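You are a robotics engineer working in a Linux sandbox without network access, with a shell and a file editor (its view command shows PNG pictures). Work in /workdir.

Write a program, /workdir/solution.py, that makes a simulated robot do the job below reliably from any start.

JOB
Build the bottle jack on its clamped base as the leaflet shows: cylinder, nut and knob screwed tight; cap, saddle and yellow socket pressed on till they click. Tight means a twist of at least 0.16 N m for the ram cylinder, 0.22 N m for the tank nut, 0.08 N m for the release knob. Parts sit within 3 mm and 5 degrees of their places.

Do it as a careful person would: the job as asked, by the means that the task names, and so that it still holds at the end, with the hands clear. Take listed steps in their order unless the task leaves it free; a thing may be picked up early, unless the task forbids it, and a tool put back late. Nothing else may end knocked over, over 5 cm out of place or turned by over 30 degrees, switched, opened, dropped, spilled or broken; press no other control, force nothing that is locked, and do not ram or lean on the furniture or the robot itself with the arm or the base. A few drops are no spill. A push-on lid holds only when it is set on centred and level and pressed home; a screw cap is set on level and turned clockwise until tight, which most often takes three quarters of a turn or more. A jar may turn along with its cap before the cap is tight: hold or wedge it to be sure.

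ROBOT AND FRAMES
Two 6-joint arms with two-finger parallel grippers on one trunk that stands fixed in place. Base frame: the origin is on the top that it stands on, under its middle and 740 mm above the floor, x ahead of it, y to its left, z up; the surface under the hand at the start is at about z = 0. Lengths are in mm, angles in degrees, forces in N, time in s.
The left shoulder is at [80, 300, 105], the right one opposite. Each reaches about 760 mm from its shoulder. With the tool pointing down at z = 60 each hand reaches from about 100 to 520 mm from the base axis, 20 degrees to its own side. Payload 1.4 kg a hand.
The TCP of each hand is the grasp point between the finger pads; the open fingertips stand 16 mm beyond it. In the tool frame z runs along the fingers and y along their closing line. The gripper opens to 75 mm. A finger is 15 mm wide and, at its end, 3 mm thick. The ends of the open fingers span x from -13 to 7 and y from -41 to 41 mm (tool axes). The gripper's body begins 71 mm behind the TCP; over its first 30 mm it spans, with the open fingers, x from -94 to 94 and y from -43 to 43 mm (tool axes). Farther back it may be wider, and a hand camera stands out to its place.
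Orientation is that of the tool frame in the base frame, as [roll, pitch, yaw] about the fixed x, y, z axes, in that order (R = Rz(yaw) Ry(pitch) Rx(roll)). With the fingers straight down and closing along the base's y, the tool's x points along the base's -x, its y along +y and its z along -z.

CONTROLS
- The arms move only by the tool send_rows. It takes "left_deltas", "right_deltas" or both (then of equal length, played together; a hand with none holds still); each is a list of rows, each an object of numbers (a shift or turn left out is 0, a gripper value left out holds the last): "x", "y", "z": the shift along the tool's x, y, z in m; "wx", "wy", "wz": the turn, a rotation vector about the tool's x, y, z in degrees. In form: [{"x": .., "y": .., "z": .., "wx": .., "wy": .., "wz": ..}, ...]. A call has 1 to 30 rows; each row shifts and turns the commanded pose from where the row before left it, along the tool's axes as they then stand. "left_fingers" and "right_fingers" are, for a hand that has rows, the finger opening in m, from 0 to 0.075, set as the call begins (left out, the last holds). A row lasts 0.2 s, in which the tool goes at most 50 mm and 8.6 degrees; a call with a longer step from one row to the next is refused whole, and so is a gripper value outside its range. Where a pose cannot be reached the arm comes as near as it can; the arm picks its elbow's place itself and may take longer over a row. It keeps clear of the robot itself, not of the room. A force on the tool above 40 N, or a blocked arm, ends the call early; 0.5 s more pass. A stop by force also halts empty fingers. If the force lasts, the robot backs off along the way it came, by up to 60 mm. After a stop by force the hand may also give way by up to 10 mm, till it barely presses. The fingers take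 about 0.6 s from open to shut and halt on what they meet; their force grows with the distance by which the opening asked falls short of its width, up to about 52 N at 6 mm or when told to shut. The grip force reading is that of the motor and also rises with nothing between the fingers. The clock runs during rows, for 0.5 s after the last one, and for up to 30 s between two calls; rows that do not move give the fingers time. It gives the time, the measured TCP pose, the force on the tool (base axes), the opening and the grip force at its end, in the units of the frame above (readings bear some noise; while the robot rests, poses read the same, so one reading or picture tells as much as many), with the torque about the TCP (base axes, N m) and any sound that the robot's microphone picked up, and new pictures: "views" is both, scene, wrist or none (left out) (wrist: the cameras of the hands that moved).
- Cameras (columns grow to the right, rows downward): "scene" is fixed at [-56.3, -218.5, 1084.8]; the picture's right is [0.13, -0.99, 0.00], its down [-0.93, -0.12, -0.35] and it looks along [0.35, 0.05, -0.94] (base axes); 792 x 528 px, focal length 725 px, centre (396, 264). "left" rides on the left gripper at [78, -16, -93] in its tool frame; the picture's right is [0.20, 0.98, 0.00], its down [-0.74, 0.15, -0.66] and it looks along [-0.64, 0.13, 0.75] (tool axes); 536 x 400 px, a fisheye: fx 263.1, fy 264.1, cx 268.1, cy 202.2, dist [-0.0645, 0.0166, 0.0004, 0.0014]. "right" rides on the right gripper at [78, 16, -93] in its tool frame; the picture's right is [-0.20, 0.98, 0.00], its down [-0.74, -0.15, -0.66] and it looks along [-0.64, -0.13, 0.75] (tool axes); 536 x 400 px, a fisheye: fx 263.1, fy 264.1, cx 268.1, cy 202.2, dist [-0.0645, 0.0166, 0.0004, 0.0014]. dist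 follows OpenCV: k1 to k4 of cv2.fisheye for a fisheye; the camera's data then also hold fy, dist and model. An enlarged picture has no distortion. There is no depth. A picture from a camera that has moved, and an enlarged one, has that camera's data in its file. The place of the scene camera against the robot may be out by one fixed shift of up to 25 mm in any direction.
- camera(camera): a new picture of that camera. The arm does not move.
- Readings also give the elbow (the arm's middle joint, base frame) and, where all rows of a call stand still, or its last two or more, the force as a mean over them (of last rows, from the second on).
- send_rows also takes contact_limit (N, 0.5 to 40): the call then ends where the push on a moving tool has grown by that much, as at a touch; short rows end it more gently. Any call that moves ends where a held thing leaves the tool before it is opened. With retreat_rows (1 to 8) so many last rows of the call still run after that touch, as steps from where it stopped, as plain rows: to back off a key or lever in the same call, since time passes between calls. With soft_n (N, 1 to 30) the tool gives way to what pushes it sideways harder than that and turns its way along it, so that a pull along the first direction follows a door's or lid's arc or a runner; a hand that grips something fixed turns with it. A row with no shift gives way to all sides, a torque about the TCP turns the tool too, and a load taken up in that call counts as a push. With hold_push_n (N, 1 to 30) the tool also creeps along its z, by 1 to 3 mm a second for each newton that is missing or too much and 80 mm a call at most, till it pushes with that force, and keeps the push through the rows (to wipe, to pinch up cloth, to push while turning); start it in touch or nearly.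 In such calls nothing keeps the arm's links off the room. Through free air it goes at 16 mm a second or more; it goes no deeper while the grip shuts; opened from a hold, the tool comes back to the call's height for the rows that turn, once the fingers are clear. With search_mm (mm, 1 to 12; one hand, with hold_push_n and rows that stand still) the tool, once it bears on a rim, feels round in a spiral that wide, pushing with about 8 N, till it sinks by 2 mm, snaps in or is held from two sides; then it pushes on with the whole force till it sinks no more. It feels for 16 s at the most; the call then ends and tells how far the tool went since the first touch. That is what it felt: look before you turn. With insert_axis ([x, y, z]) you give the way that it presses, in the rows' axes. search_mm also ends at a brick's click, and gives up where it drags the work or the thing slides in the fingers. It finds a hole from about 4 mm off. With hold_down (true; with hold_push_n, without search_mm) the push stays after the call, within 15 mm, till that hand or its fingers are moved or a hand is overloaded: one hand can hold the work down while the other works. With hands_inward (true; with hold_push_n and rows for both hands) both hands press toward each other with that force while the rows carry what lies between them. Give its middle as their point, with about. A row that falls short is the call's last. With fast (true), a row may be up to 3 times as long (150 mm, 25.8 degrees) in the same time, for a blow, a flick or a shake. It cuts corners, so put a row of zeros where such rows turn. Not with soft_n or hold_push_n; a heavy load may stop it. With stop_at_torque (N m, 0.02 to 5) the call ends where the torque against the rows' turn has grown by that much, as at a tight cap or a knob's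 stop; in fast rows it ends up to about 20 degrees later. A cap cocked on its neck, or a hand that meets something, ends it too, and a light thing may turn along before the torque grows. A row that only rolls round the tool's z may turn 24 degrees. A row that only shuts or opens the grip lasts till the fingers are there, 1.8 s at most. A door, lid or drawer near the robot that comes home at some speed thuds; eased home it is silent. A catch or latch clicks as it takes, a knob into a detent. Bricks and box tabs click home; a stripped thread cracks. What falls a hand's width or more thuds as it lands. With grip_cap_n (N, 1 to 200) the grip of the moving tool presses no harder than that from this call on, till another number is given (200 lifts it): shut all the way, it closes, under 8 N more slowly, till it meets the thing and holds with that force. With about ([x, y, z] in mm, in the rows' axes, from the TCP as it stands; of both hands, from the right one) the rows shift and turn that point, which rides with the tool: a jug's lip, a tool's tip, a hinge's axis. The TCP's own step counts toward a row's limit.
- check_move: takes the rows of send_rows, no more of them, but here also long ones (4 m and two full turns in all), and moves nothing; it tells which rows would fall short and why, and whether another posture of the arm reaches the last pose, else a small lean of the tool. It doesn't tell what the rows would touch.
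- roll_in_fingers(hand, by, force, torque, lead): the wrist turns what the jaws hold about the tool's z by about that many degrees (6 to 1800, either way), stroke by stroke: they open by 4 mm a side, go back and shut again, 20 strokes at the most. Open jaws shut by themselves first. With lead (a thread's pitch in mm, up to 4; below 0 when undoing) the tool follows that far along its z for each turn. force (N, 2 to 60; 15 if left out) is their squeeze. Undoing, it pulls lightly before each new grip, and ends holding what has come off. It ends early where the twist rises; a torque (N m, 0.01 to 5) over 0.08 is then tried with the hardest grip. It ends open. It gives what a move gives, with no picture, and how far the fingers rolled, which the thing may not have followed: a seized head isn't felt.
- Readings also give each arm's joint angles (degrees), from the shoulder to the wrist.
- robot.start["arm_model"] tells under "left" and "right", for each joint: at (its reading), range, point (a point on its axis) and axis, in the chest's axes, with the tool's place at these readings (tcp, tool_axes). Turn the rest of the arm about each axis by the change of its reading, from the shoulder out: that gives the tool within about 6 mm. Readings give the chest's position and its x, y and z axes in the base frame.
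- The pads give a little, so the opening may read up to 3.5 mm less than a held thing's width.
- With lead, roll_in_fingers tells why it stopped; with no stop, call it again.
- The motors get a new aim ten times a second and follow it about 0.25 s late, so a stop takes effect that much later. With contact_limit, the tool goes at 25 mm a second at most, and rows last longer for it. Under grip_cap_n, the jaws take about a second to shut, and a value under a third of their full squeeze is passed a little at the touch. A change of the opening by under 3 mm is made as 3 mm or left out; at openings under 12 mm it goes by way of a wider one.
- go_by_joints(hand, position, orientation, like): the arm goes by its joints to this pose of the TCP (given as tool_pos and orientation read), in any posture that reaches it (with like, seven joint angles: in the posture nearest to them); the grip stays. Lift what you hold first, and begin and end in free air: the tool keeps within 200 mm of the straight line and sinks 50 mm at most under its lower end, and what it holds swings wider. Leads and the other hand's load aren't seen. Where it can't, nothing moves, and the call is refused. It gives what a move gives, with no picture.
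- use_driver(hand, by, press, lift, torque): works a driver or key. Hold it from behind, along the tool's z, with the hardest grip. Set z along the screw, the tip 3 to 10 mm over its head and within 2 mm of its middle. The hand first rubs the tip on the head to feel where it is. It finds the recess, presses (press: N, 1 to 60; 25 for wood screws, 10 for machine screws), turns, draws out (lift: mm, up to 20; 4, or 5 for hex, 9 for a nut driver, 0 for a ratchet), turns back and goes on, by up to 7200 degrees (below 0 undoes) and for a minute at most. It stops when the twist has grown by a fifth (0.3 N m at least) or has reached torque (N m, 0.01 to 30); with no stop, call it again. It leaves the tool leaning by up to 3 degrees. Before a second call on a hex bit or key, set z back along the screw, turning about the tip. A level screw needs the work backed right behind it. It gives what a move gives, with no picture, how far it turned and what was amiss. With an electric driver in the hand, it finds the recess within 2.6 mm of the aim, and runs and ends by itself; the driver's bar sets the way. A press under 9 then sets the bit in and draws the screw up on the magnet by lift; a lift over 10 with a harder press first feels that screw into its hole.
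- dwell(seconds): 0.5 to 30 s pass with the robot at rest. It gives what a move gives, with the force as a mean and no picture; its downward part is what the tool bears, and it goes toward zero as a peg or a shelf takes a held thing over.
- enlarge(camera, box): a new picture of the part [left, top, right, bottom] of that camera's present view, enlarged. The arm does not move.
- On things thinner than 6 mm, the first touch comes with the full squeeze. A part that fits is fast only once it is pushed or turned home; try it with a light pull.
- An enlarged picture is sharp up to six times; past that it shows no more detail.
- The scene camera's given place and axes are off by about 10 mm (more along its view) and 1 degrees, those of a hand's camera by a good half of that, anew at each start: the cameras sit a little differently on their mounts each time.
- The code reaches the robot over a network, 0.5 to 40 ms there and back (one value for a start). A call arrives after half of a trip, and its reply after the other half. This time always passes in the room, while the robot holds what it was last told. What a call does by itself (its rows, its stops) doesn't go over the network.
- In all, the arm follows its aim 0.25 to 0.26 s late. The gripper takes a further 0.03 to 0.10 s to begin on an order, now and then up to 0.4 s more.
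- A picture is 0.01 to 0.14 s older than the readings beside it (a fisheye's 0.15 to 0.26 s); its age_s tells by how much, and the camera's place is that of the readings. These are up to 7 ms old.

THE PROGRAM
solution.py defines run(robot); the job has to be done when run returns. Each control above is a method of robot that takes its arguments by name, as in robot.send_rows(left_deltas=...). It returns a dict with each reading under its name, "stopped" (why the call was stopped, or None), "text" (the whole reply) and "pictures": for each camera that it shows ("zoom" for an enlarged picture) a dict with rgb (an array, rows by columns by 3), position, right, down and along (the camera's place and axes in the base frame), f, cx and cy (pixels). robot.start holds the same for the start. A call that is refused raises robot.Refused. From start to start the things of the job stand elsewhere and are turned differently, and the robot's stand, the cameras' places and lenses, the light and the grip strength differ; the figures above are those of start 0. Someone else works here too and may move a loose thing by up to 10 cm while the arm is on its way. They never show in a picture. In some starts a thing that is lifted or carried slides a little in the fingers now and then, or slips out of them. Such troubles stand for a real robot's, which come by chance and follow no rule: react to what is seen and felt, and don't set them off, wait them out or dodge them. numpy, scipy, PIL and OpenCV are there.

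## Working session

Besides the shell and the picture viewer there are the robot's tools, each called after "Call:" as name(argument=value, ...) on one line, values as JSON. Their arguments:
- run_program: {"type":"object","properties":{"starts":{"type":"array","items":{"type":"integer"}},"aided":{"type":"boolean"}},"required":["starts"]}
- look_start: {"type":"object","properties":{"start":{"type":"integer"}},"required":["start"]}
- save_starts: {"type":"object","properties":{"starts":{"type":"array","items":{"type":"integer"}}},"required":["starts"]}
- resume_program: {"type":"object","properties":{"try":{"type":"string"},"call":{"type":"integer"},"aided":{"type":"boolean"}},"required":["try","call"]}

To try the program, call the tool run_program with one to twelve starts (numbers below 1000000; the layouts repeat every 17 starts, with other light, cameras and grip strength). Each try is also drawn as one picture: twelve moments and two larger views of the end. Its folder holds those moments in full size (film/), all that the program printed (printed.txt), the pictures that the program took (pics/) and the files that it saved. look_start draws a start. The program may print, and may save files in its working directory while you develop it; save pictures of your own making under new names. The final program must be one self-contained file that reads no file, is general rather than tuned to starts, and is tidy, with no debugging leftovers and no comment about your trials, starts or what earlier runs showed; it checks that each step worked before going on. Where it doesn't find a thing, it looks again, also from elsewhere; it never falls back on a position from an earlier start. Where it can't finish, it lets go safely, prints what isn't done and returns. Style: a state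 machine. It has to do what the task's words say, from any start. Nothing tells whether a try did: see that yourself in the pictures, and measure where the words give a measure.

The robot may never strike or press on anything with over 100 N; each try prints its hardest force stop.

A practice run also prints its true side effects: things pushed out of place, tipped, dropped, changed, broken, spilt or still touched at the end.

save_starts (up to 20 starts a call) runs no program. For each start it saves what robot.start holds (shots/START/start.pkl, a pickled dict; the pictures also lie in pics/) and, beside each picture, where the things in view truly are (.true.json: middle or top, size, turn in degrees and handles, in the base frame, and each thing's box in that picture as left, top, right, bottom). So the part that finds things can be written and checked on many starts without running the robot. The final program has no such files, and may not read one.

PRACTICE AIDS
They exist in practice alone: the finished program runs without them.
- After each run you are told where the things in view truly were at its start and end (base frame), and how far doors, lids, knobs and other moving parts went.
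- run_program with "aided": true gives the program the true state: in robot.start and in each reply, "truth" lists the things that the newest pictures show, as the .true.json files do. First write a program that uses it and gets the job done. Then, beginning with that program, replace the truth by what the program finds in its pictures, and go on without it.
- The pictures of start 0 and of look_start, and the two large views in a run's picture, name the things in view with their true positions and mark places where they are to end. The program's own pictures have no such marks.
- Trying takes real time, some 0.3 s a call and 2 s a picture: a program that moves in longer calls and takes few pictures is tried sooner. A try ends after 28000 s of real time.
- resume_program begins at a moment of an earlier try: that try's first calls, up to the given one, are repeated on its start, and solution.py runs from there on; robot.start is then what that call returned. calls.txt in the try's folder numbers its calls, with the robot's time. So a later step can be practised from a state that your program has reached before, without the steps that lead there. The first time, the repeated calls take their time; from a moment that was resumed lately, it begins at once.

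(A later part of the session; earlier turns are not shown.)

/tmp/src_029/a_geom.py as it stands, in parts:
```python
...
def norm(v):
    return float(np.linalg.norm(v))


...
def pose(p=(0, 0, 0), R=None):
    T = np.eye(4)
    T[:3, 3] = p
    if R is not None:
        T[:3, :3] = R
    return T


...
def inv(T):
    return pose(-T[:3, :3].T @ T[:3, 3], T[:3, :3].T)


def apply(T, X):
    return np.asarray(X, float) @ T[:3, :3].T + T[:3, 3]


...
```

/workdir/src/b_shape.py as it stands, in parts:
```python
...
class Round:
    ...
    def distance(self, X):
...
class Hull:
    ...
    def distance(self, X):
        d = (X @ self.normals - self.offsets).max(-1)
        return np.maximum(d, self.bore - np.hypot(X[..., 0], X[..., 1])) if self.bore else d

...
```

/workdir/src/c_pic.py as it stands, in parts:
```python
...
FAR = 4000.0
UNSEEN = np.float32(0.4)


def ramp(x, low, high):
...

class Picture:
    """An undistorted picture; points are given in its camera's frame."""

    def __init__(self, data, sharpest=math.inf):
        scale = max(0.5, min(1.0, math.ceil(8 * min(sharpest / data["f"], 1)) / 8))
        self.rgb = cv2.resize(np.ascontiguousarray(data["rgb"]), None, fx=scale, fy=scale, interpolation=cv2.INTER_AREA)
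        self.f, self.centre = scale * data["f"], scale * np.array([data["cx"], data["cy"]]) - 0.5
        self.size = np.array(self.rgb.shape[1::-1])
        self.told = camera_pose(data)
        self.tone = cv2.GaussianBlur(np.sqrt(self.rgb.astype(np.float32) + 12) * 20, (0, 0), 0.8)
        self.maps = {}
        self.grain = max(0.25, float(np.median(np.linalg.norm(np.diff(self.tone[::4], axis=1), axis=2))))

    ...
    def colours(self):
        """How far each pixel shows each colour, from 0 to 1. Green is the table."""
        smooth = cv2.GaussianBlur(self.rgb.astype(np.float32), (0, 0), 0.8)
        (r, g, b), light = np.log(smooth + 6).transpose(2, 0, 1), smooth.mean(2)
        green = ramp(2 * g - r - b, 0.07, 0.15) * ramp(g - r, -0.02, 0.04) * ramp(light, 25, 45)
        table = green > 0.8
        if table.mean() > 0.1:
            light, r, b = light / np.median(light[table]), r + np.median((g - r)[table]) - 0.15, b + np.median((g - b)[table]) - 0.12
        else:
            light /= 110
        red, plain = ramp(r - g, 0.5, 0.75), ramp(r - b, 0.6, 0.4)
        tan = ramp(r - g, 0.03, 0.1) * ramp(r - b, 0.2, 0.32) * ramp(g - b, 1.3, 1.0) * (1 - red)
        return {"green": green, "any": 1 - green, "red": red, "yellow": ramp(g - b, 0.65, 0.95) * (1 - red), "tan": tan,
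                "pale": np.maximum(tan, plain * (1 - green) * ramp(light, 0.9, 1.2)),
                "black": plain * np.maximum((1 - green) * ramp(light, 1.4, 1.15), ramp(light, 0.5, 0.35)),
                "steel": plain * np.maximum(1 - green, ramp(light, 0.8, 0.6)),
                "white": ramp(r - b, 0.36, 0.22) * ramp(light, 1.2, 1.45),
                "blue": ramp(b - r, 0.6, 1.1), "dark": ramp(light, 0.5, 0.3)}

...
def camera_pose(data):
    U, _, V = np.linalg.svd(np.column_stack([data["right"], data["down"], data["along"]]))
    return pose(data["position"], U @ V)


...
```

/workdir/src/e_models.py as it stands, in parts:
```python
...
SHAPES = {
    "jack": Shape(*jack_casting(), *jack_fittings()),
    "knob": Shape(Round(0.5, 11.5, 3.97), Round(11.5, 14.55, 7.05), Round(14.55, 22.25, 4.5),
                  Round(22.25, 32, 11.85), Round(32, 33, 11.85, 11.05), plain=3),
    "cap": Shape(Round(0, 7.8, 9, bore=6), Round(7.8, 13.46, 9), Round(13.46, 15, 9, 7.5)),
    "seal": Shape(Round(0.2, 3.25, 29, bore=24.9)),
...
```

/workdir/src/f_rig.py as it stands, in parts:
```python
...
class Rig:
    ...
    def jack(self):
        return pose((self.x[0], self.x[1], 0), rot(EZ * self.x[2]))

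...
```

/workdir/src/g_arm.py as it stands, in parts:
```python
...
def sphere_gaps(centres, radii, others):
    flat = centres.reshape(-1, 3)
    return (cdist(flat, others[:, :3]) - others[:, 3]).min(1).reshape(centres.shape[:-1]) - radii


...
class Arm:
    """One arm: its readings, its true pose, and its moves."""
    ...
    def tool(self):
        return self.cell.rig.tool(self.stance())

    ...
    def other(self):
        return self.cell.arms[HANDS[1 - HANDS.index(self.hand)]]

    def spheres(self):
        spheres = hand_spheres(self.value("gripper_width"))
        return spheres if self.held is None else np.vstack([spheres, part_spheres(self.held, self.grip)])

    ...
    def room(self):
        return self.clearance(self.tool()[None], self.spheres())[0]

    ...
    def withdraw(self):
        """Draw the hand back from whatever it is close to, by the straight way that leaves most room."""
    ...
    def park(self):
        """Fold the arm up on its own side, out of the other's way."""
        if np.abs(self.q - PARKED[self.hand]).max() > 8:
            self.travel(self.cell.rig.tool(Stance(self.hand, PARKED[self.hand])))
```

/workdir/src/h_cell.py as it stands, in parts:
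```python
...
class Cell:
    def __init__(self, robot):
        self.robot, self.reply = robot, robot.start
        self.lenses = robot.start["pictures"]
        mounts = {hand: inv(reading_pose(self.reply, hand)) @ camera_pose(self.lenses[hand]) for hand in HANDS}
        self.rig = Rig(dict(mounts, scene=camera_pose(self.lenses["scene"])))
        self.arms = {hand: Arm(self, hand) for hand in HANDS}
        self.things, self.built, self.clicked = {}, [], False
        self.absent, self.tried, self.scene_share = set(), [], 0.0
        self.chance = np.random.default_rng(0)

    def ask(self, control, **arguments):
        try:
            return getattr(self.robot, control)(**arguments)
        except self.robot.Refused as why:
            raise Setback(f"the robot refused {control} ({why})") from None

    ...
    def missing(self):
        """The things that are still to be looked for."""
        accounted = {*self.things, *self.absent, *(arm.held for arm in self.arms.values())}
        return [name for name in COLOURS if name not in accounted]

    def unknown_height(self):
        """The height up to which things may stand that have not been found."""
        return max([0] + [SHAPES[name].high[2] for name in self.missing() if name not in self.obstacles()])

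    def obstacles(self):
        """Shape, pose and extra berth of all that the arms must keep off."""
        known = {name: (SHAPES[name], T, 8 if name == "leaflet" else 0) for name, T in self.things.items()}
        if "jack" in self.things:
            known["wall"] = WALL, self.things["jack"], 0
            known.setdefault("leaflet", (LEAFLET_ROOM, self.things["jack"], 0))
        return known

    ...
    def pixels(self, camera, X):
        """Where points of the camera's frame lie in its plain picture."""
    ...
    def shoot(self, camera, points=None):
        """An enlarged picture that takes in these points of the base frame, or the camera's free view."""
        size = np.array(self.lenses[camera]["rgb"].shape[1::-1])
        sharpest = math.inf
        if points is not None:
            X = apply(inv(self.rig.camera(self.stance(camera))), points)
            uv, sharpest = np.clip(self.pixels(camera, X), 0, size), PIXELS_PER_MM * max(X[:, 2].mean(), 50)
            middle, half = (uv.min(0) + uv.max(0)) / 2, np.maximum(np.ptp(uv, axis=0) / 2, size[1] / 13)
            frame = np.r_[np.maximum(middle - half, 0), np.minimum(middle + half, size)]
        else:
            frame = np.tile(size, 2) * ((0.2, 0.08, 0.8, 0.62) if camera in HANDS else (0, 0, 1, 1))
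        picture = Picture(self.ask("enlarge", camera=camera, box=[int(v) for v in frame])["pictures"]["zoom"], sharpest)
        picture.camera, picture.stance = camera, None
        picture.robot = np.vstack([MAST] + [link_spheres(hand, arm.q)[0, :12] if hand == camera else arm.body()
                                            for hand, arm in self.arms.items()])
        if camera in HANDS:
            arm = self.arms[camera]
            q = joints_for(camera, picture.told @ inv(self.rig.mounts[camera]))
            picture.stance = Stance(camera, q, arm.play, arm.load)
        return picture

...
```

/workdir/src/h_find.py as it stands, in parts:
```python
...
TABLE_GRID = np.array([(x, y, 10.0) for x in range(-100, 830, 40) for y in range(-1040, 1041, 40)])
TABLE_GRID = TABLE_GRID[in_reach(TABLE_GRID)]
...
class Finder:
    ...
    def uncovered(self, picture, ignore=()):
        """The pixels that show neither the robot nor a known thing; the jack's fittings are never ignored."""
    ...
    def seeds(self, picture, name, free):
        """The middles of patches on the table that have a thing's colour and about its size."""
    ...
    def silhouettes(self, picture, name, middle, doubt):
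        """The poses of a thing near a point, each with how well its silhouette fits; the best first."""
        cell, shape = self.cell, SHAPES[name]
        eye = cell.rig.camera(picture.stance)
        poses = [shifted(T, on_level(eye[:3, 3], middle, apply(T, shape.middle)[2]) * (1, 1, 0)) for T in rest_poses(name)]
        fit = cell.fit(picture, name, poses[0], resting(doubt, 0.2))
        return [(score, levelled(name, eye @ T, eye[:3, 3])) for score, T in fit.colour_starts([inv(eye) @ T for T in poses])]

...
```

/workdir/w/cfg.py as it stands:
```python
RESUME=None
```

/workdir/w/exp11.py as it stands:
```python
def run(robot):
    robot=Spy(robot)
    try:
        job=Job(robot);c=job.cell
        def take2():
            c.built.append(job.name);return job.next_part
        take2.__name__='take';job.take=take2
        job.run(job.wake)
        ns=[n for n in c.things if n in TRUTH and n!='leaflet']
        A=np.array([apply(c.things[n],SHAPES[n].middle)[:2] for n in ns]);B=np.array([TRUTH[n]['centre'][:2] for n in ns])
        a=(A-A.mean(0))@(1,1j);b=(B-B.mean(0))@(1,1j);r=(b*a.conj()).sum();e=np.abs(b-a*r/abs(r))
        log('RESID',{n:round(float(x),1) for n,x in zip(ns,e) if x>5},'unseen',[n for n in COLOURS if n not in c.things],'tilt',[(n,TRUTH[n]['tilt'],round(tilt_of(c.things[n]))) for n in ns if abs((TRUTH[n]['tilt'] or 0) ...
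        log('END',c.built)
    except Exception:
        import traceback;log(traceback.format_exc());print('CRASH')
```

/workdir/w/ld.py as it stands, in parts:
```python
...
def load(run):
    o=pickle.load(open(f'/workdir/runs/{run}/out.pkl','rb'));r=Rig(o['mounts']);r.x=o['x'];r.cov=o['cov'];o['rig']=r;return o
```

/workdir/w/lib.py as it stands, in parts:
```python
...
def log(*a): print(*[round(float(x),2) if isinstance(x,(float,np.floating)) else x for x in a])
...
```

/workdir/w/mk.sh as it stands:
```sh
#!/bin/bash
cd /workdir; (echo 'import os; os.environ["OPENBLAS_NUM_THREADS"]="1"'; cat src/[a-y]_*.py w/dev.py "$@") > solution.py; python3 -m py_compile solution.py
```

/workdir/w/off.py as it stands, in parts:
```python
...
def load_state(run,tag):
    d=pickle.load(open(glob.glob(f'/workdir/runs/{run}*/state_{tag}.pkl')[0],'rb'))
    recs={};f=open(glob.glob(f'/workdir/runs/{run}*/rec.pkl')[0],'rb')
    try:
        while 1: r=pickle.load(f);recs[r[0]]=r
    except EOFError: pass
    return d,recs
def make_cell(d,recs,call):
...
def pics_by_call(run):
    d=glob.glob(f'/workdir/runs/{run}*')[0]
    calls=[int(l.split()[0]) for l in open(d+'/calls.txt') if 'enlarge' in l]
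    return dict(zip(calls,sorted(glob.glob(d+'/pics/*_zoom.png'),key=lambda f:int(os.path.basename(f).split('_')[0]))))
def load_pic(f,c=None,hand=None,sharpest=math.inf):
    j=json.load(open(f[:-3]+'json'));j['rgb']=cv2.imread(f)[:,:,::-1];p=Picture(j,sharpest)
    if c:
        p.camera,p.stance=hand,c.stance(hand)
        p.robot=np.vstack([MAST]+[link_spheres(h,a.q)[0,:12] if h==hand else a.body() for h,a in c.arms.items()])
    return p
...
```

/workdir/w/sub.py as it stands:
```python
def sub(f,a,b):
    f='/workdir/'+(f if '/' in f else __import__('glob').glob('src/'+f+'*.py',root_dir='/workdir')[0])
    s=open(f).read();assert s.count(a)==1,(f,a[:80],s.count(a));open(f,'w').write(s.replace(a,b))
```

```bash
cd /workdir; ls runs/039_start1009; grep -E "^ *(307|311) " runs/039_start1009/calls.txt | cut -c1-300; cd w; python3 - <<'EOF'
from off import *
d,recs=load_state('039_start1009','cylinder')
c=make_cell(d,recs,305)
print(inv(c.rig.jack())@c.things['leaflet'])
print(d['truth']['leaflet'])
print({n:(apply(c.things[n],SHAPES[n].middle)[:2]-d['truth'][n]['centre'][:2]).round() for n in c.things if n in d['truth']})
for k in (305,307,309,311):
    c=make_cell(d,recs,k);a=c.arms['right'];print(k,a.q.round(),a.room(),a.tool()[:3,3])
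ims=[cv2.resize(cv2.imread(glob.glob('../runs/039_start1009/ov/%04d_*'%k)[0]),(400,400)) for k in (306,308,310,313)]
cv2.imwrite('t.png',np.hstack(ims))
EOF
```

```text
calls.txt
film
film.png
log.txt
ov
pics
printed.txt
rec.pkl
solution.py
state_cap.pkl
state_cylinder.pkl
state_knob.pkl
state_ram.pkl
state_seal.pkl
state_tank.pkl
307 904.9 s send_rows
311 918.0 s send_rows
[[  1.     0.09   0.   272.06]
 [ -0.09   1.     0.   220.1 ]
 [  0.     0.     1.     0.  ]
 [  0.     0.     0.     1.  ]]
{'name': 'leaflet', 'centre': [599.0, -186.0, 133.0], 'size': [420.0, 193.0, 265.0], 'yaw': -95.0, 'tilt': 0, 'foot_top_z': [0.0, 265.0], 'call': 193}
{'leaflet': array([-9., -2.]), 'rest': array([-7., -1.]), 'stand': array([-7., -1.]), 'rack': array([-5.,  0.]), 'ram': array([-6.,  1.]), 'plunger': array([-6.,  1.]), 'socket': array([-6.,  0.]), 'tank': array([-6., -0.]), 'nut': array([-4.,  1.]), 'saddle': array([-7., -1.]), 'knob': array([-7., -0.]), 'cap': array([-9., -1.]), 'seal': array([-9.,  1.])}
305 [-49. -32.  16. -11.  10.  82.] 93.63297120874932 [ 180.37 -458.08  226.96]
307 [-36.  58. -44. -28.  49. -76.] -59.44061580305136 [ 560.95 -487.19   95.29]
309 [ -42.   62.  -46.  -16.   62. -102.] -64.16606035484095 [ 548.7  -518.32  106.86]
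311 [  91.  -42.   24.  -20.    3. -110.] 44.06230196995834 [  0.52 -91.05 245.75]
```

View /workdir/w/t.png

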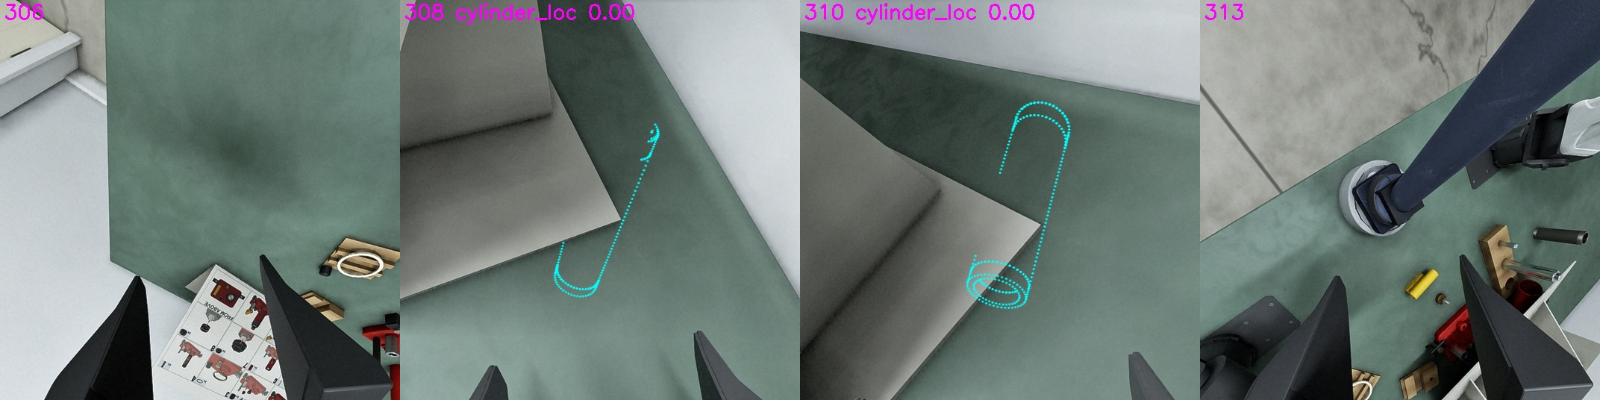

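```bash
cd /workdir/w && python3 - <<'EOF'
from sub import sub
sub('g_arm','''        """For each tool pose, the least gap of the arm and these tool spheres to the robot itself, and to all else.

        The other arm counts as it stands, or as it will stand once it is parked.
''','''        """The least gaps of the arm and these tool spheres, a column for each tool pose.

        The rows are for the robot itself, the table, each known thing and, last, the height of what is not found yet.
        The other arm counts as it stands, or as it will stand once it is parked.
''')
sub('g_arm','''        to_robot = np.minimum((own.min(2) - spheres[:, 3]).min(1), sphere_gaps(centres, radii - 3, others).min(1))
        radii = radii + np.clip((radii - 6) * 0.35, 0, 8)
        gaps = (centres[..., 2] - radii) * np.where(radii > 5, 1, 4)
        for name, (shape, place, spare) in self.cell.obstacles().items():
            if name not in ignore:
                gaps = np.minimum(gaps, shape.distance(apply(inv(place), centres), radii + 30) - radii - spare)
        if self.cell.unknown_height():
            gaps = np.c_[gaps, hand[..., 2] - spheres[:, 3] + 10 - self.cell.unknown_height()]
        return to_robot, gaps.min(1)

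    def clearance(self, T, spheres, parked=False):
        to_robot, to_things = self.gaps(T, spheres, parked=parked)
        return np.minimum(to_robot - self.berth, to_things)
''','''        rows = [np.minimum((own.min(2) - spheres[:, 3]).min(1), sphere_gaps(centres, radii - 3, others).min(1)) - self.berth]
        radii = radii + np.clip((radii - 6) * 0.35, 0, 8)
        rows.append(((centres[..., 2] - radii) * np.where(radii > 5, 1, 4)).min(1))
        rows += [(shape.distance(apply(inv(place), centres), radii + 30) - radii - spare).min(1)
                 for name, (shape, place, spare) in self.cell.obstacles().items() if name not in ignore]
        rows.append((hand[..., 2] - spheres[:, 3]).min(1) + 10 - self.cell.unknown_height())
        return np.array(rows)

    def clearance(self, T, spheres, parked=False):
        return self.gaps(T, spheres, parked=parked).min(0)
''')
sub('h_cell','return max([0] + [SHAPES[name].high[2] for name in self.missing() if name not in self.obstacles()])','return max((SHAPES[name].high[2] for name in self.missing() if name not in self.obstacles()), default=-FAR)')
sub('g_arm','parked=True)[0][0] > self.berth + 8:','parked=True)[0, 0] > 8:')
sub('g_arm','''        """Whether the joint-space line keeps the wanted gap, which may taper to that at the route's ends."""''','''        """Whether the joint-space line keeps the wanted gaps, which may taper to those at the route's ends."""''')
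sub('g_arm','''        needed = np.min([gap - 1.5 + wanted / 230 * np.linalg.norm(T[:, :3, 3] - at, axis=1) for at, gap in ends], 0)
        return bool((self.clearance(T, spheres) > np.minimum(needed, wanted)).all())''','''        needed = np.min([gaps[:, None] - 1.5 + wanted / 230 * np.linalg.norm(T[:, :3, 3] - at, axis=1) for at, gaps in ends], 0)
        return bool((self.gaps(T, spheres) > np.minimum(needed, wanted)).all())''')
sub('g_arm','''        ends = list(zip(T[:, :3, 3], self.clearance(T, spheres)))
''','''        ends = [(at, np.minimum(gaps, max(gaps[:-1].min(), 5))) for at, gaps in zip(T[:, :3, 3], self.gaps(T, spheres).T)]
''')
sub('g_arm','''            gaps = self.clearance(poses, spheres)
            merits = np.minimum(gaps, 18) + 8 * np.minimum(np.minimum.accumulate(gaps), 3) - 0.1 * np.arange(len(poses))
''','''            gaps = self.gaps(poses, spheres)
            brushes = np.minimum(np.minimum.accumulate(gaps, 1), 3).sum(0)
            merits = np.minimum(gaps.min(0), 18) + 8 * brushes - 0.1 * np.arange(len(poses))
''')
sub('h_cell','''        if len(poses):
            arm.other().park()
''','''        if len(poses):
            arm.other().park()
        if len(poses) and arm.room() < 0:
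            arm.withdraw()
''')
sub('i_plan','''                to_robot, to_things = arm.gaps(tools[these], spheres, [self.name], parked=True)
                gaps[these] = np.minimum(np.maximum(to_robot - arm.berth, (to_robot + 5) / 20), to_things)''','''                to_robot, *to_things = arm.gaps(tools[these], spheres, [self.name], parked=True)
                gaps[these] = np.min([np.maximum(to_robot, (to_robot + arm.berth + 5) / 20), *to_things], 0)''')
sub('i_plan','[name])[1].min(), 3))','[name])[1:].min(), 3))')
EOF
grep -n "\.gaps(\|unknown_height" ../src/*.py | cut -c1-140; grep -n "def distance" -A14 ../src/b_shape.py | tail -16; ls ../runs/039_start1009/pics | head -8; ls ../shots | wc -l
```

```text
../src/g_arm.py:143:        rows.append((hand[..., 2] - spheres[:, 3]).min(1) + 10 - self.cell.unknown_height())
../src/g_arm.py:147:        return self.gaps(T, spheres, parked=parked).min(0)
../src/g_arm.py:151:        if self.gaps(T[None], hand_spheres(opening), parked=True)[0, 0] > 8:
../src/g_arm.py:276:        return bool((self.gaps(T, spheres) > np.minimum(needed, wanted)).all())
../src/g_arm.py:305:        ends = [(at, np.minimum(gaps, max(gaps[:-1].min(), 5))) for at, gaps in zip(T[:, :3, 3], self.gaps(T, spheres).T
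../src/g_arm.py:363:            gaps = self.gaps(poses, spheres)
../src/h_cell.py:81:    def unknown_height(self):
../src/h_find.py:100:            middle = line[np.r_[self.gaps(name, line[:-1], cell.things) < half, True].argmax()]
../src/h_find.py:102:            touching = self.gaps(name, middle[None], cell.things)[0] < shape.radius
../src/h_find.py:304:        sunken = ramp(min(points[:, 2].min(), 1.5 * self.gaps(name, points, ["jack"]).min()), -4, -12)
../src/i_plan.py:148:                to_robot, *to_things = arm.gaps(tools[these], spheres, [self.name], parked=True)
../src/i_plan.py:209:            self.arm.gaps(way, hand_spheres(opening), [name])[1:].min(), 3))
--
149:    def distance(self, X, within=1.0):
150-        """Signed distance of points in the shape's frame; exact up to `within`."""
151-        d = np.maximum(self.low - X, X - self.high).max(-1)
152-        near = d < within
153-        if near.any():
154-            Y = X[near]
155-            d[near] = np.min([s.distance(Y if back is None else apply(back, Y)) for s, back in self.solids], 0)
156-        return d
157-
158-    def hides(self, X, eye, margin=-0.12, first=0):
159-        """Which of these points the shape covers from the eye."""
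160-        hit, D = np.zeros(len(X), bool), eye - X
161-        for solid, back in self.solids[first:]:
162-            hit |= solid.blocks(*((X, D) if back is None else (apply(back, X), D @ back[:3, :3].T)), margin)
163-        return hit
000_left.json
000_left.png
000_right.json
000_right.png
000_scene.json
000_scene.png
007_zoom.json
007_zoom.png
17
```

```bash
cd /workdir/w && cat > cast.py <<'EOF'
from lib import *
import json
seen={}
for d in sorted(glob.glob('/workdir/runs/*_start*')):
    s=int(d.split('start')[-1].split('_')[0])
    if s not in seen and os.path.exists(d+'/pics/000_left.png') and os.path.exists(d+'/pics/000_scene.png'): seen[s]=d
def lens(d,cam):
    j=json.load(open(f'{d}/pics/000_{cam}.json'));j['rgb']=cv2.imread(f'{d}/pics/000_{cam}.png')[:,:,::-1];return j
class C: pass
def chroma(j):
    c=C();c.lenses={'a':j}
    P=np.array([(x,y,0) for x in range(100,560,10) for y in range(-450,451,10)])
    X=apply(inv(camera_pose(j)),P);X=X[X[:,2]>60];uv=Cell.pixels(c,'a',X).astype(int)
    uv=uv[((uv>=0)&(uv<j['rgb'].shape[1::-1])).all(1)]
    px=cv2.blur(j['rgb'].astype(np.float32),(3,3))[uv[:,1],uv[:,0]]
    r,g,b=np.log(px+6).T
    return np.c_[g-r,g-b,px.mean(1)]
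if __name__=='__main__':
    R=[]
    for s,d in seen.items():
        for k,cam in enumerate(('left','right','scene')):
            ch=chroma(lens(d,cam));R.append((s,k,len(ch),*np.median(ch,0)))
    R=np.array(R);np.save('cast.npy',R);print(len(seen))
    for k in range(3): print(k,np.percentile(R[R[:,1]==k,2:],[0,2,10,50,90,98,100],axis=0).T.round(2))
    o=np.argsort(R[:,3]+R[:,4]);print(R[o[:10]]);o2=np.argsort(R[:,3]);print(R[o2[:10]])
    ims=[cv2.resize(lens(seen[int(R[i,0])],('left','right','scene')[int(R[i,1])])['rgb'][:,:,::-1],(268,200)) for i in [*o[:6],*o2[:6],*o2[-6:],*np.argsort(R[:,4])[[0,1,2,-3,-2,-1]]]]
    cv2.imwrite('t.png',np.vstack([np.hstack(ims[k:k+6]) for k in range(0,24,6)]))
EOF
python3 cast.py
```

```text
124
0 [[1162.   1173.3  1394.   1424.   1460.7  1489.78 2113.  ]
 [  -0.09    0.03    0.07    0.13    0.19    0.22    0.23]
 [   0.02    0.04    0.08    0.13    0.19    0.22    0.24]
 [  58.06   74.12   78.93   93.26  110.05  125.46  136.19]]
1 [[1421.   1423.46 1427.3  1446.   1473.   2351.54 2354.  ]
 [  -0.04   -0.02    0.02    0.13    0.19    0.22    0.25]
 [   0.02    0.04    0.08    0.13    0.18    0.23    0.25]
 [  71.74   76.44   82.25  102.15  123.54  132.35  143.41]]
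2 [[2817.   3313.36 3474.8  4177.   4186.   4186.   4186.  ]
 [  -0.      0.04    0.08    0.13    0.19    0.22    0.23]
 [   0.01    0.03    0.07    0.13    0.19    0.22    0.24]
 [  70.13   77.2    86.69  100.93  120.57  131.77  169.35]]
[[ 103.      1.   2349.      0.      0.08  124.33]
 [ 194.      1.   1443.      0.03    0.05  104.22]
 [ 137.      1.   2351.     -0.02    0.11   93.78]
 [ 120.      1.   2353.      0.01    0.09   98.19]
 [1004.      1.   2347.      0.02    0.09   99.22]
 [ 112.      0.   1441.      0.04    0.07  130.07]
 [ 171.      1.   2352.     -0.02    0.14   89.39]
 [ 109.      1.   1438.      0.      0.12  103.98]
 [1009.      0.   1430.     -0.09    0.21   80.15]
 [ 160.      1.   1439.     -0.04    0.16   90.85]]
[[1009.      0.   1430.     -0.09    0.21   80.15]
 [ 160.      1.   1439.     -0.04    0.16   90.85]
 [ 154.      1.   2340.     -0.02    0.16   94.28]
 [   1.      1.   2343.     -0.02    0.17   92.59]
 [ 171.      1.   2352.     -0.02    0.14   89.39]
 [ 137.      1.   2351.     -0.02    0.11   93.78]
 [ 191.      2.   4186.     -0.      0.21  112.  ]
 [ 142.      2.   3527.     -0.      0.18   88.93]
 [ 188.      1.   2354.      0.      0.13   80.61]
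 [ 109.      1.   1438.      0.      0.12  103.98]]
```

View /workdir/w/t.png

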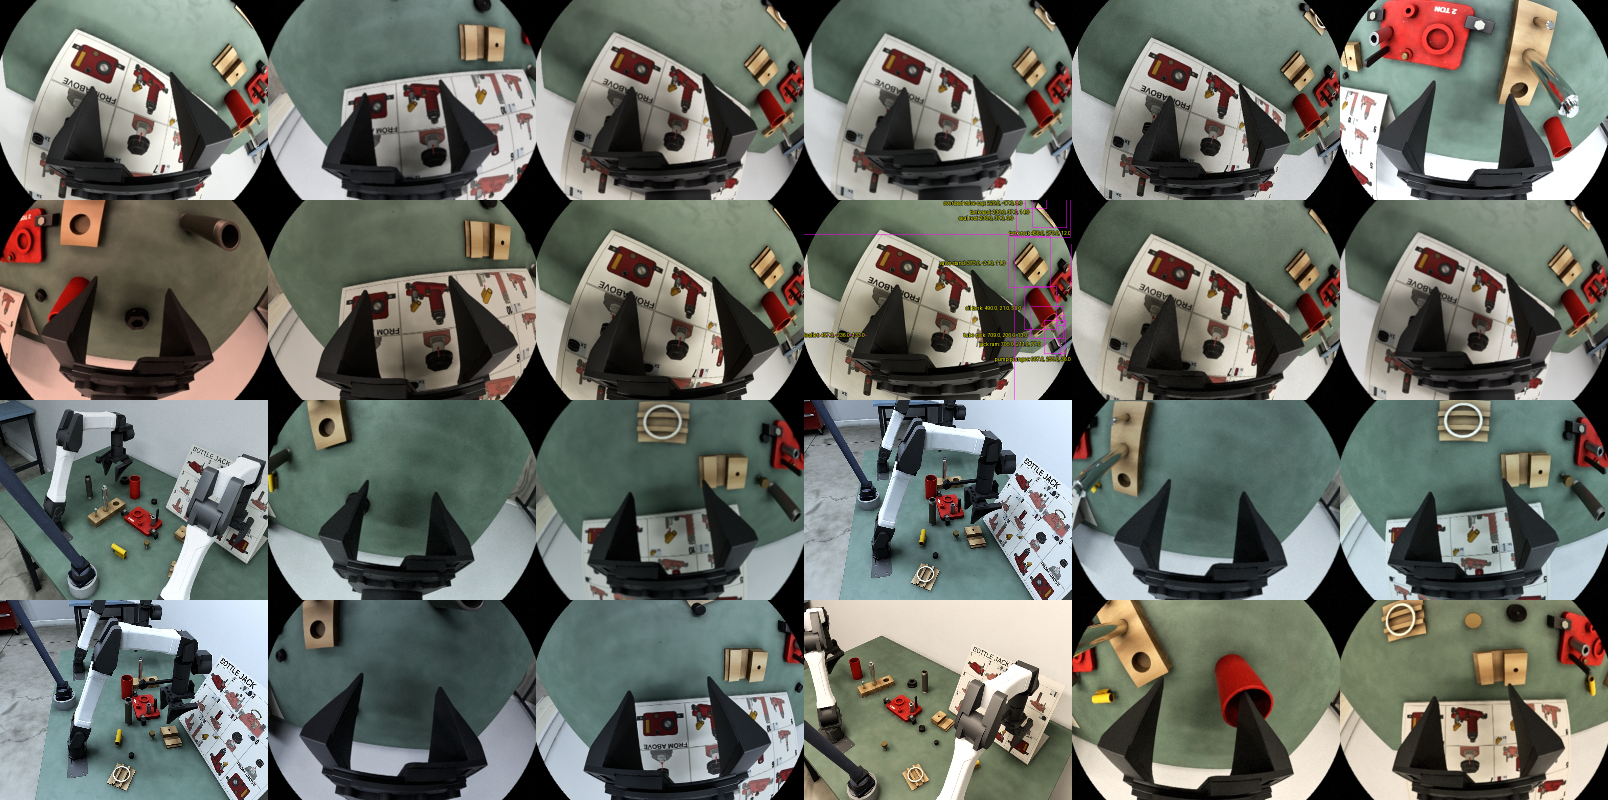

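```bash
cd /workdir/w && python3 - <<'EOF'
from sub import sub
sub('c_pic','''class Picture:
    """An undistorted picture; points are given in its camera's frame."""

    def __init__(self, data, sharpest=math.inf):
''','''def colour_cast(rgb):
    """How far a camera's red and blue are off, judged by the table: the greenest of the large plain surfaces."""
    smooth = cv2.blur(rgb.astype(np.float32), (5, 5))[::9, ::9].reshape(-1, 3)
    logs = np.log(smooth[smooth.mean(1) > 45] + 6)
    casts = logs[:, ::2] - logs[:, 1:2] - TABLE_TINT
    casts = np.vstack([casts[np.abs(casts).max(1) < 0.35], (0, 0)])
    support = np.exp(-cdist(casts[::5], casts, "sqeuclidean") / 0.045 ** 2)
    best = (support.sum(1) * np.exp(-8 * casts[::5].sum(1))).argmax()
    return np.median(casts[support[best] > 0.05], 0)


class Picture:
    """An undistorted picture; points are given in its camera's frame."""

    def __init__(self, data, sharpest, cast):
''')
sub('c_pic','''UNSEEN = np.float32(0.4)
''','''UNSEEN = np.float32(0.4)
TABLE_TINT = (-0.15, -0.12)     # the logarithms of its red and blue against its green
''')
sub('c_pic','self.told = camera_pose(data)','self.told, self.cast = camera_pose(data), np.float32([cast[0], 0, cast[1]])')
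sub('c_pic','np.log(smooth + 6).transpose(2, 0, 1), smooth.mean(2)','(np.log(smooth + 6) - self.cast).transpose(2, 0, 1), smooth.mean(2)')
sub('c_pic','''            light, r, b = light / np.median(light[table]), r + np.median((g - r)[table]) - 0.15, b + np.median((g - b)[table]) - 0.12
''','''            r, b = (tone + np.median((g - tone)[table]) + tint for tone, tint in zip((r, b), TABLE_TINT))
            light /= np.median(light[table])
''')
sub('h_cell','''        self.lenses = robot.start["pictures"]
''','''        self.lenses = robot.start["pictures"]
        self.casts = {camera: colour_cast(lens["rgb"]) for camera, lens in self.lenses.items()}
''')
sub('h_cell','''        picture = Picture(self.ask("enlarge", camera=camera, box=[int(v) for v in frame])["pictures"]["zoom"], sharpest)
''','''        reply = self.ask("enlarge", camera=camera, box=[int(v) for v in frame])
        picture = Picture(reply["pictures"]["zoom"], sharpest, self.casts[camera])
''')
s=open('off.py').read().replace("p=Picture(j,sharpest)","p=Picture(j,sharpest,c.casts[hand] if c else (0,0))");open('off.py','w').write(s)
EOF
python3 - <<'EOF'
from cast import *
import re
R=[]
for s,d in seen.items():
    if s<100 or not os.path.exists(d+'/log.txt'): continue
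    w=collections.defaultdict(list)
    for m in re.finditer(r'\[(\d+)\|\d+\|\d+\] locate (\w+) (\w+)',open(d+'/log.txt').read()):
        f=f'{d}/ov/{int(m.group(1)):04d}_{m.group(2)}_loc.jpg'
        if os.path.exists(f) and len(w[m.group(3)])<5 and m.group(2) in('cap','saddle','knob','nut','socket','cylinder'):
            im=(255*(cv2.imread(f)[:,:,::-1]/255.)**1.4);w[m.group(3)].append(colour_cast(im))
    for cam in ('left','right','scene'):
        c=colour_cast(lens(d,cam)['rgb'])
        R.append((s,*c,*((np.median(w[cam],0)-c) if len(w[cam])>1 else (np.nan,np.nan)),*(np.ptp(w[cam],axis=0) if len(w[cam])>1 else (np.nan,np.nan))))
R=np.array(R);print(len(R),np.nanpercentile(R[:,1:],[0,2,10,50,90,98,100],axis=0).T.round(2))
print(R[np.argsort(-np.nan_to_num(np.abs(R[:,3:5]).max(1)))[:5]]);print(R[R[:,0]==1009]);print(np.sort(R[:,1]+R[:,2])[[0,1,2,3,-4,-3,-2,-1]])
EOF
```

```text
348 [[-0.11 -0.08 -0.06  0.    0.05  0.08  0.22]
 [-0.13 -0.1  -0.06 -0.01  0.04  0.08  0.11]
 [-0.01 -0.01 -0.01  0.    0.02  0.03  0.05]
 [-0.02 -0.01 -0.    0.01  0.02  0.03  0.04]
 [ 0.    0.01  0.01  0.02  0.05  0.06  0.07]
 [ 0.    0.    0.01  0.02  0.05  0.06  0.07]]
[[ 184.     -0.01    0.      0.05    0.04    0.05    0.04]
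 [ 148.      0.05   -0.04    0.04    0.04    0.05    0.04]
 [ 116.     -0.     -0.01    0.04    0.03    0.05    0.06]
 [ 150.     -0.03    0.06    0.04    0.04    0.05    0.05]
 [1003.      0.06   -0.1     0.02    0.04    0.05    0.06]]
[[1009.      0.22   -0.1     0.     -0.      0.01    0.02]
 [1009.     -0.06    0.03   -0.     -0.      0.01    0.02]
 [1009.     -0.09    0.03     nan     nan     nan     nan]]
[-0.1  -0.08 -0.08 -0.08  0.06  0.06  0.08  0.13]
```

```bash
cd /workdir/w && python3 - <<'EOF'
from sub import sub
sub('c_pic','''    """How far a camera's red and blue are off, judged by the table: the greenest of the large plain surfaces."""
    smooth = cv2.blur(rgb.astype(np.float32), (5, 5))[::9, ::9].reshape(-1, 3)
    logs = np.log(smooth[smooth.mean(1) > 45] + 6)
    casts = logs[:, ::2] - logs[:, 1:2] - TABLE_TINT
    casts = np.vstack([casts[np.abs(casts).max(1) < 0.35], (0, 0)])
    support = np.exp(-cdist(casts[::5], casts, "sqeuclidean") / 0.045 ** 2)
    best = (support.sum(1) * np.exp(-8 * casts[::5].sum(1))).argmax()
    return np.median(casts[support[best] > 0.05], 0)
''','''    """How far a camera's colours are off, as logarithms, judged by the table: the greenest of the large plain surfaces."""
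    smooth = cv2.blur(rgb.astype(np.float32), (5, 5))[::9, ::9].reshape(-1, 3)
    logs = np.log(smooth[smooth.mean(1) >= 0.35 * np.percentile(smooth.mean(1), 75)] + 6)
    tints = logs[:, ::2] - logs[:, 1:2] - TABLE_TINT
    support = np.exp(-cdist(tints[::5], tints, "sqeuclidean") / 0.045 ** 2)
    likely = np.exp(-8 * tints[::5].sum(1)) * (np.abs(tints[::5]).max(1) < 0.35)
    table = support[(support.sum(1) * likely).argmax()] > 0.05
    return np.float32(np.insert(np.median(tints[table], 0), 1, 0) + min(np.median(logs[table]) - math.log(86), 0))
''')
sub('c_pic','np.float32([cast[0], 0, cast[1]])','cast')
sub('c_pic','''        smooth = cv2.GaussianBlur(self.rgb.astype(np.float32), (0, 0), 0.8)
        (r, g, b), light = (np.log(smooth + 6) - self.cast).transpose(2, 0, 1), smooth.mean(2)
''','''        smooth = (cv2.GaussianBlur(self.rgb.astype(np.float32), (0, 0), 0.8) + 6) / np.exp(self.cast)
        (r, g, b), light = np.log(smooth).transpose(2, 0, 1), smooth.mean(2) - 6
''')
s=open('off.py').read().replace("else (0,0))","else np.zeros(3,np.float32))");open('off.py','w').write(s)
EOF
python3 - <<'EOF'
from cast import *
from off import *
R=np.array([(s,*colour_cast(lens(d,cam)['rgb'])) for s,d in seen.items() for cam in ('left','right','scene') if s>=100])
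R[:,1]-=R[:,2];R[:,3]-=R[:,2];print(np.percentile(R[:,1:],[0,2,10,50,90,98,100],axis=0).T.round(2))
d,recs=load_state('039_start1000','knob');P=pics_by_call('039_start1000')
for k,h in ((5,'scene'),(10,'left'),(18,'right'),(22,'left'),(24,'left'),(26,'left')):
    c=make_cell(d,recs,k);c.things={};f=Finder(c);p=load_pic(P[k],c,h);free=f.uncovered(p)
    print(k,[(s.round(),[(round(a,2),T[:2,3].round()) for a,T in f.silhouettes(p,'jack',s,40)[:1]]) for s in f.seeds(p,'jack',free)])
EOF
```

```text
[[-0.11 -0.08 -0.06  0.    0.05  0.08  0.22]
 [-0.18  0.    0.    0.    0.    0.    0.  ]
 [-0.13 -0.1  -0.06 -0.01  0.04  0.08  0.11]]
5 [(array([396., 453.,  42.]), [(0.47, array([461., 513.]))])]
10 [(array([335.,  15.,  42.]), [(0.48, array([321., -16.]))])]
18 [(array([392., 471.,  42.]), [(0.35, array([419., 572.]))]), (array([295.,  21.,  42.]), [(0.39, array([321.,  76.]))])]
22 []
24 [(array([398., 439.,  42.]), [(0.17, array([396., 441.]))]), (array([316., 107.,  42.]), [(0.31, array([322.,  56.]))])]
26 [(array([265.,   1.,  42.]), [(0.15, array([320., -44.]))])]
```

```bash
cd /workdir/w && python3 - <<'EOF'
from sub import sub
sub('h_find','''            for name in [name for name in self.hints if name not in cell.things and k > 1]:
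''','''            for glimpse in self.seeds(picture, "jack", True) if "jack" not in cell.things else ():
                wanted += 3 * (np.linalg.norm(TABLE_GRID - glimpse, axis=1) < 100) * (k == 0 or norm(glimpse - target) > 130)
            for name in [name for name in self.hints if name not in cell.things and k > 1]:
''')
EOF
cd ..
sed -i 's/^def run(robot):/def run(robot):\n    global PATIENCE;PATIENCE=5/' w/exp11.py; w/mk.sh w/cfg.py w/exp11.py
```

```text
(no output)
```

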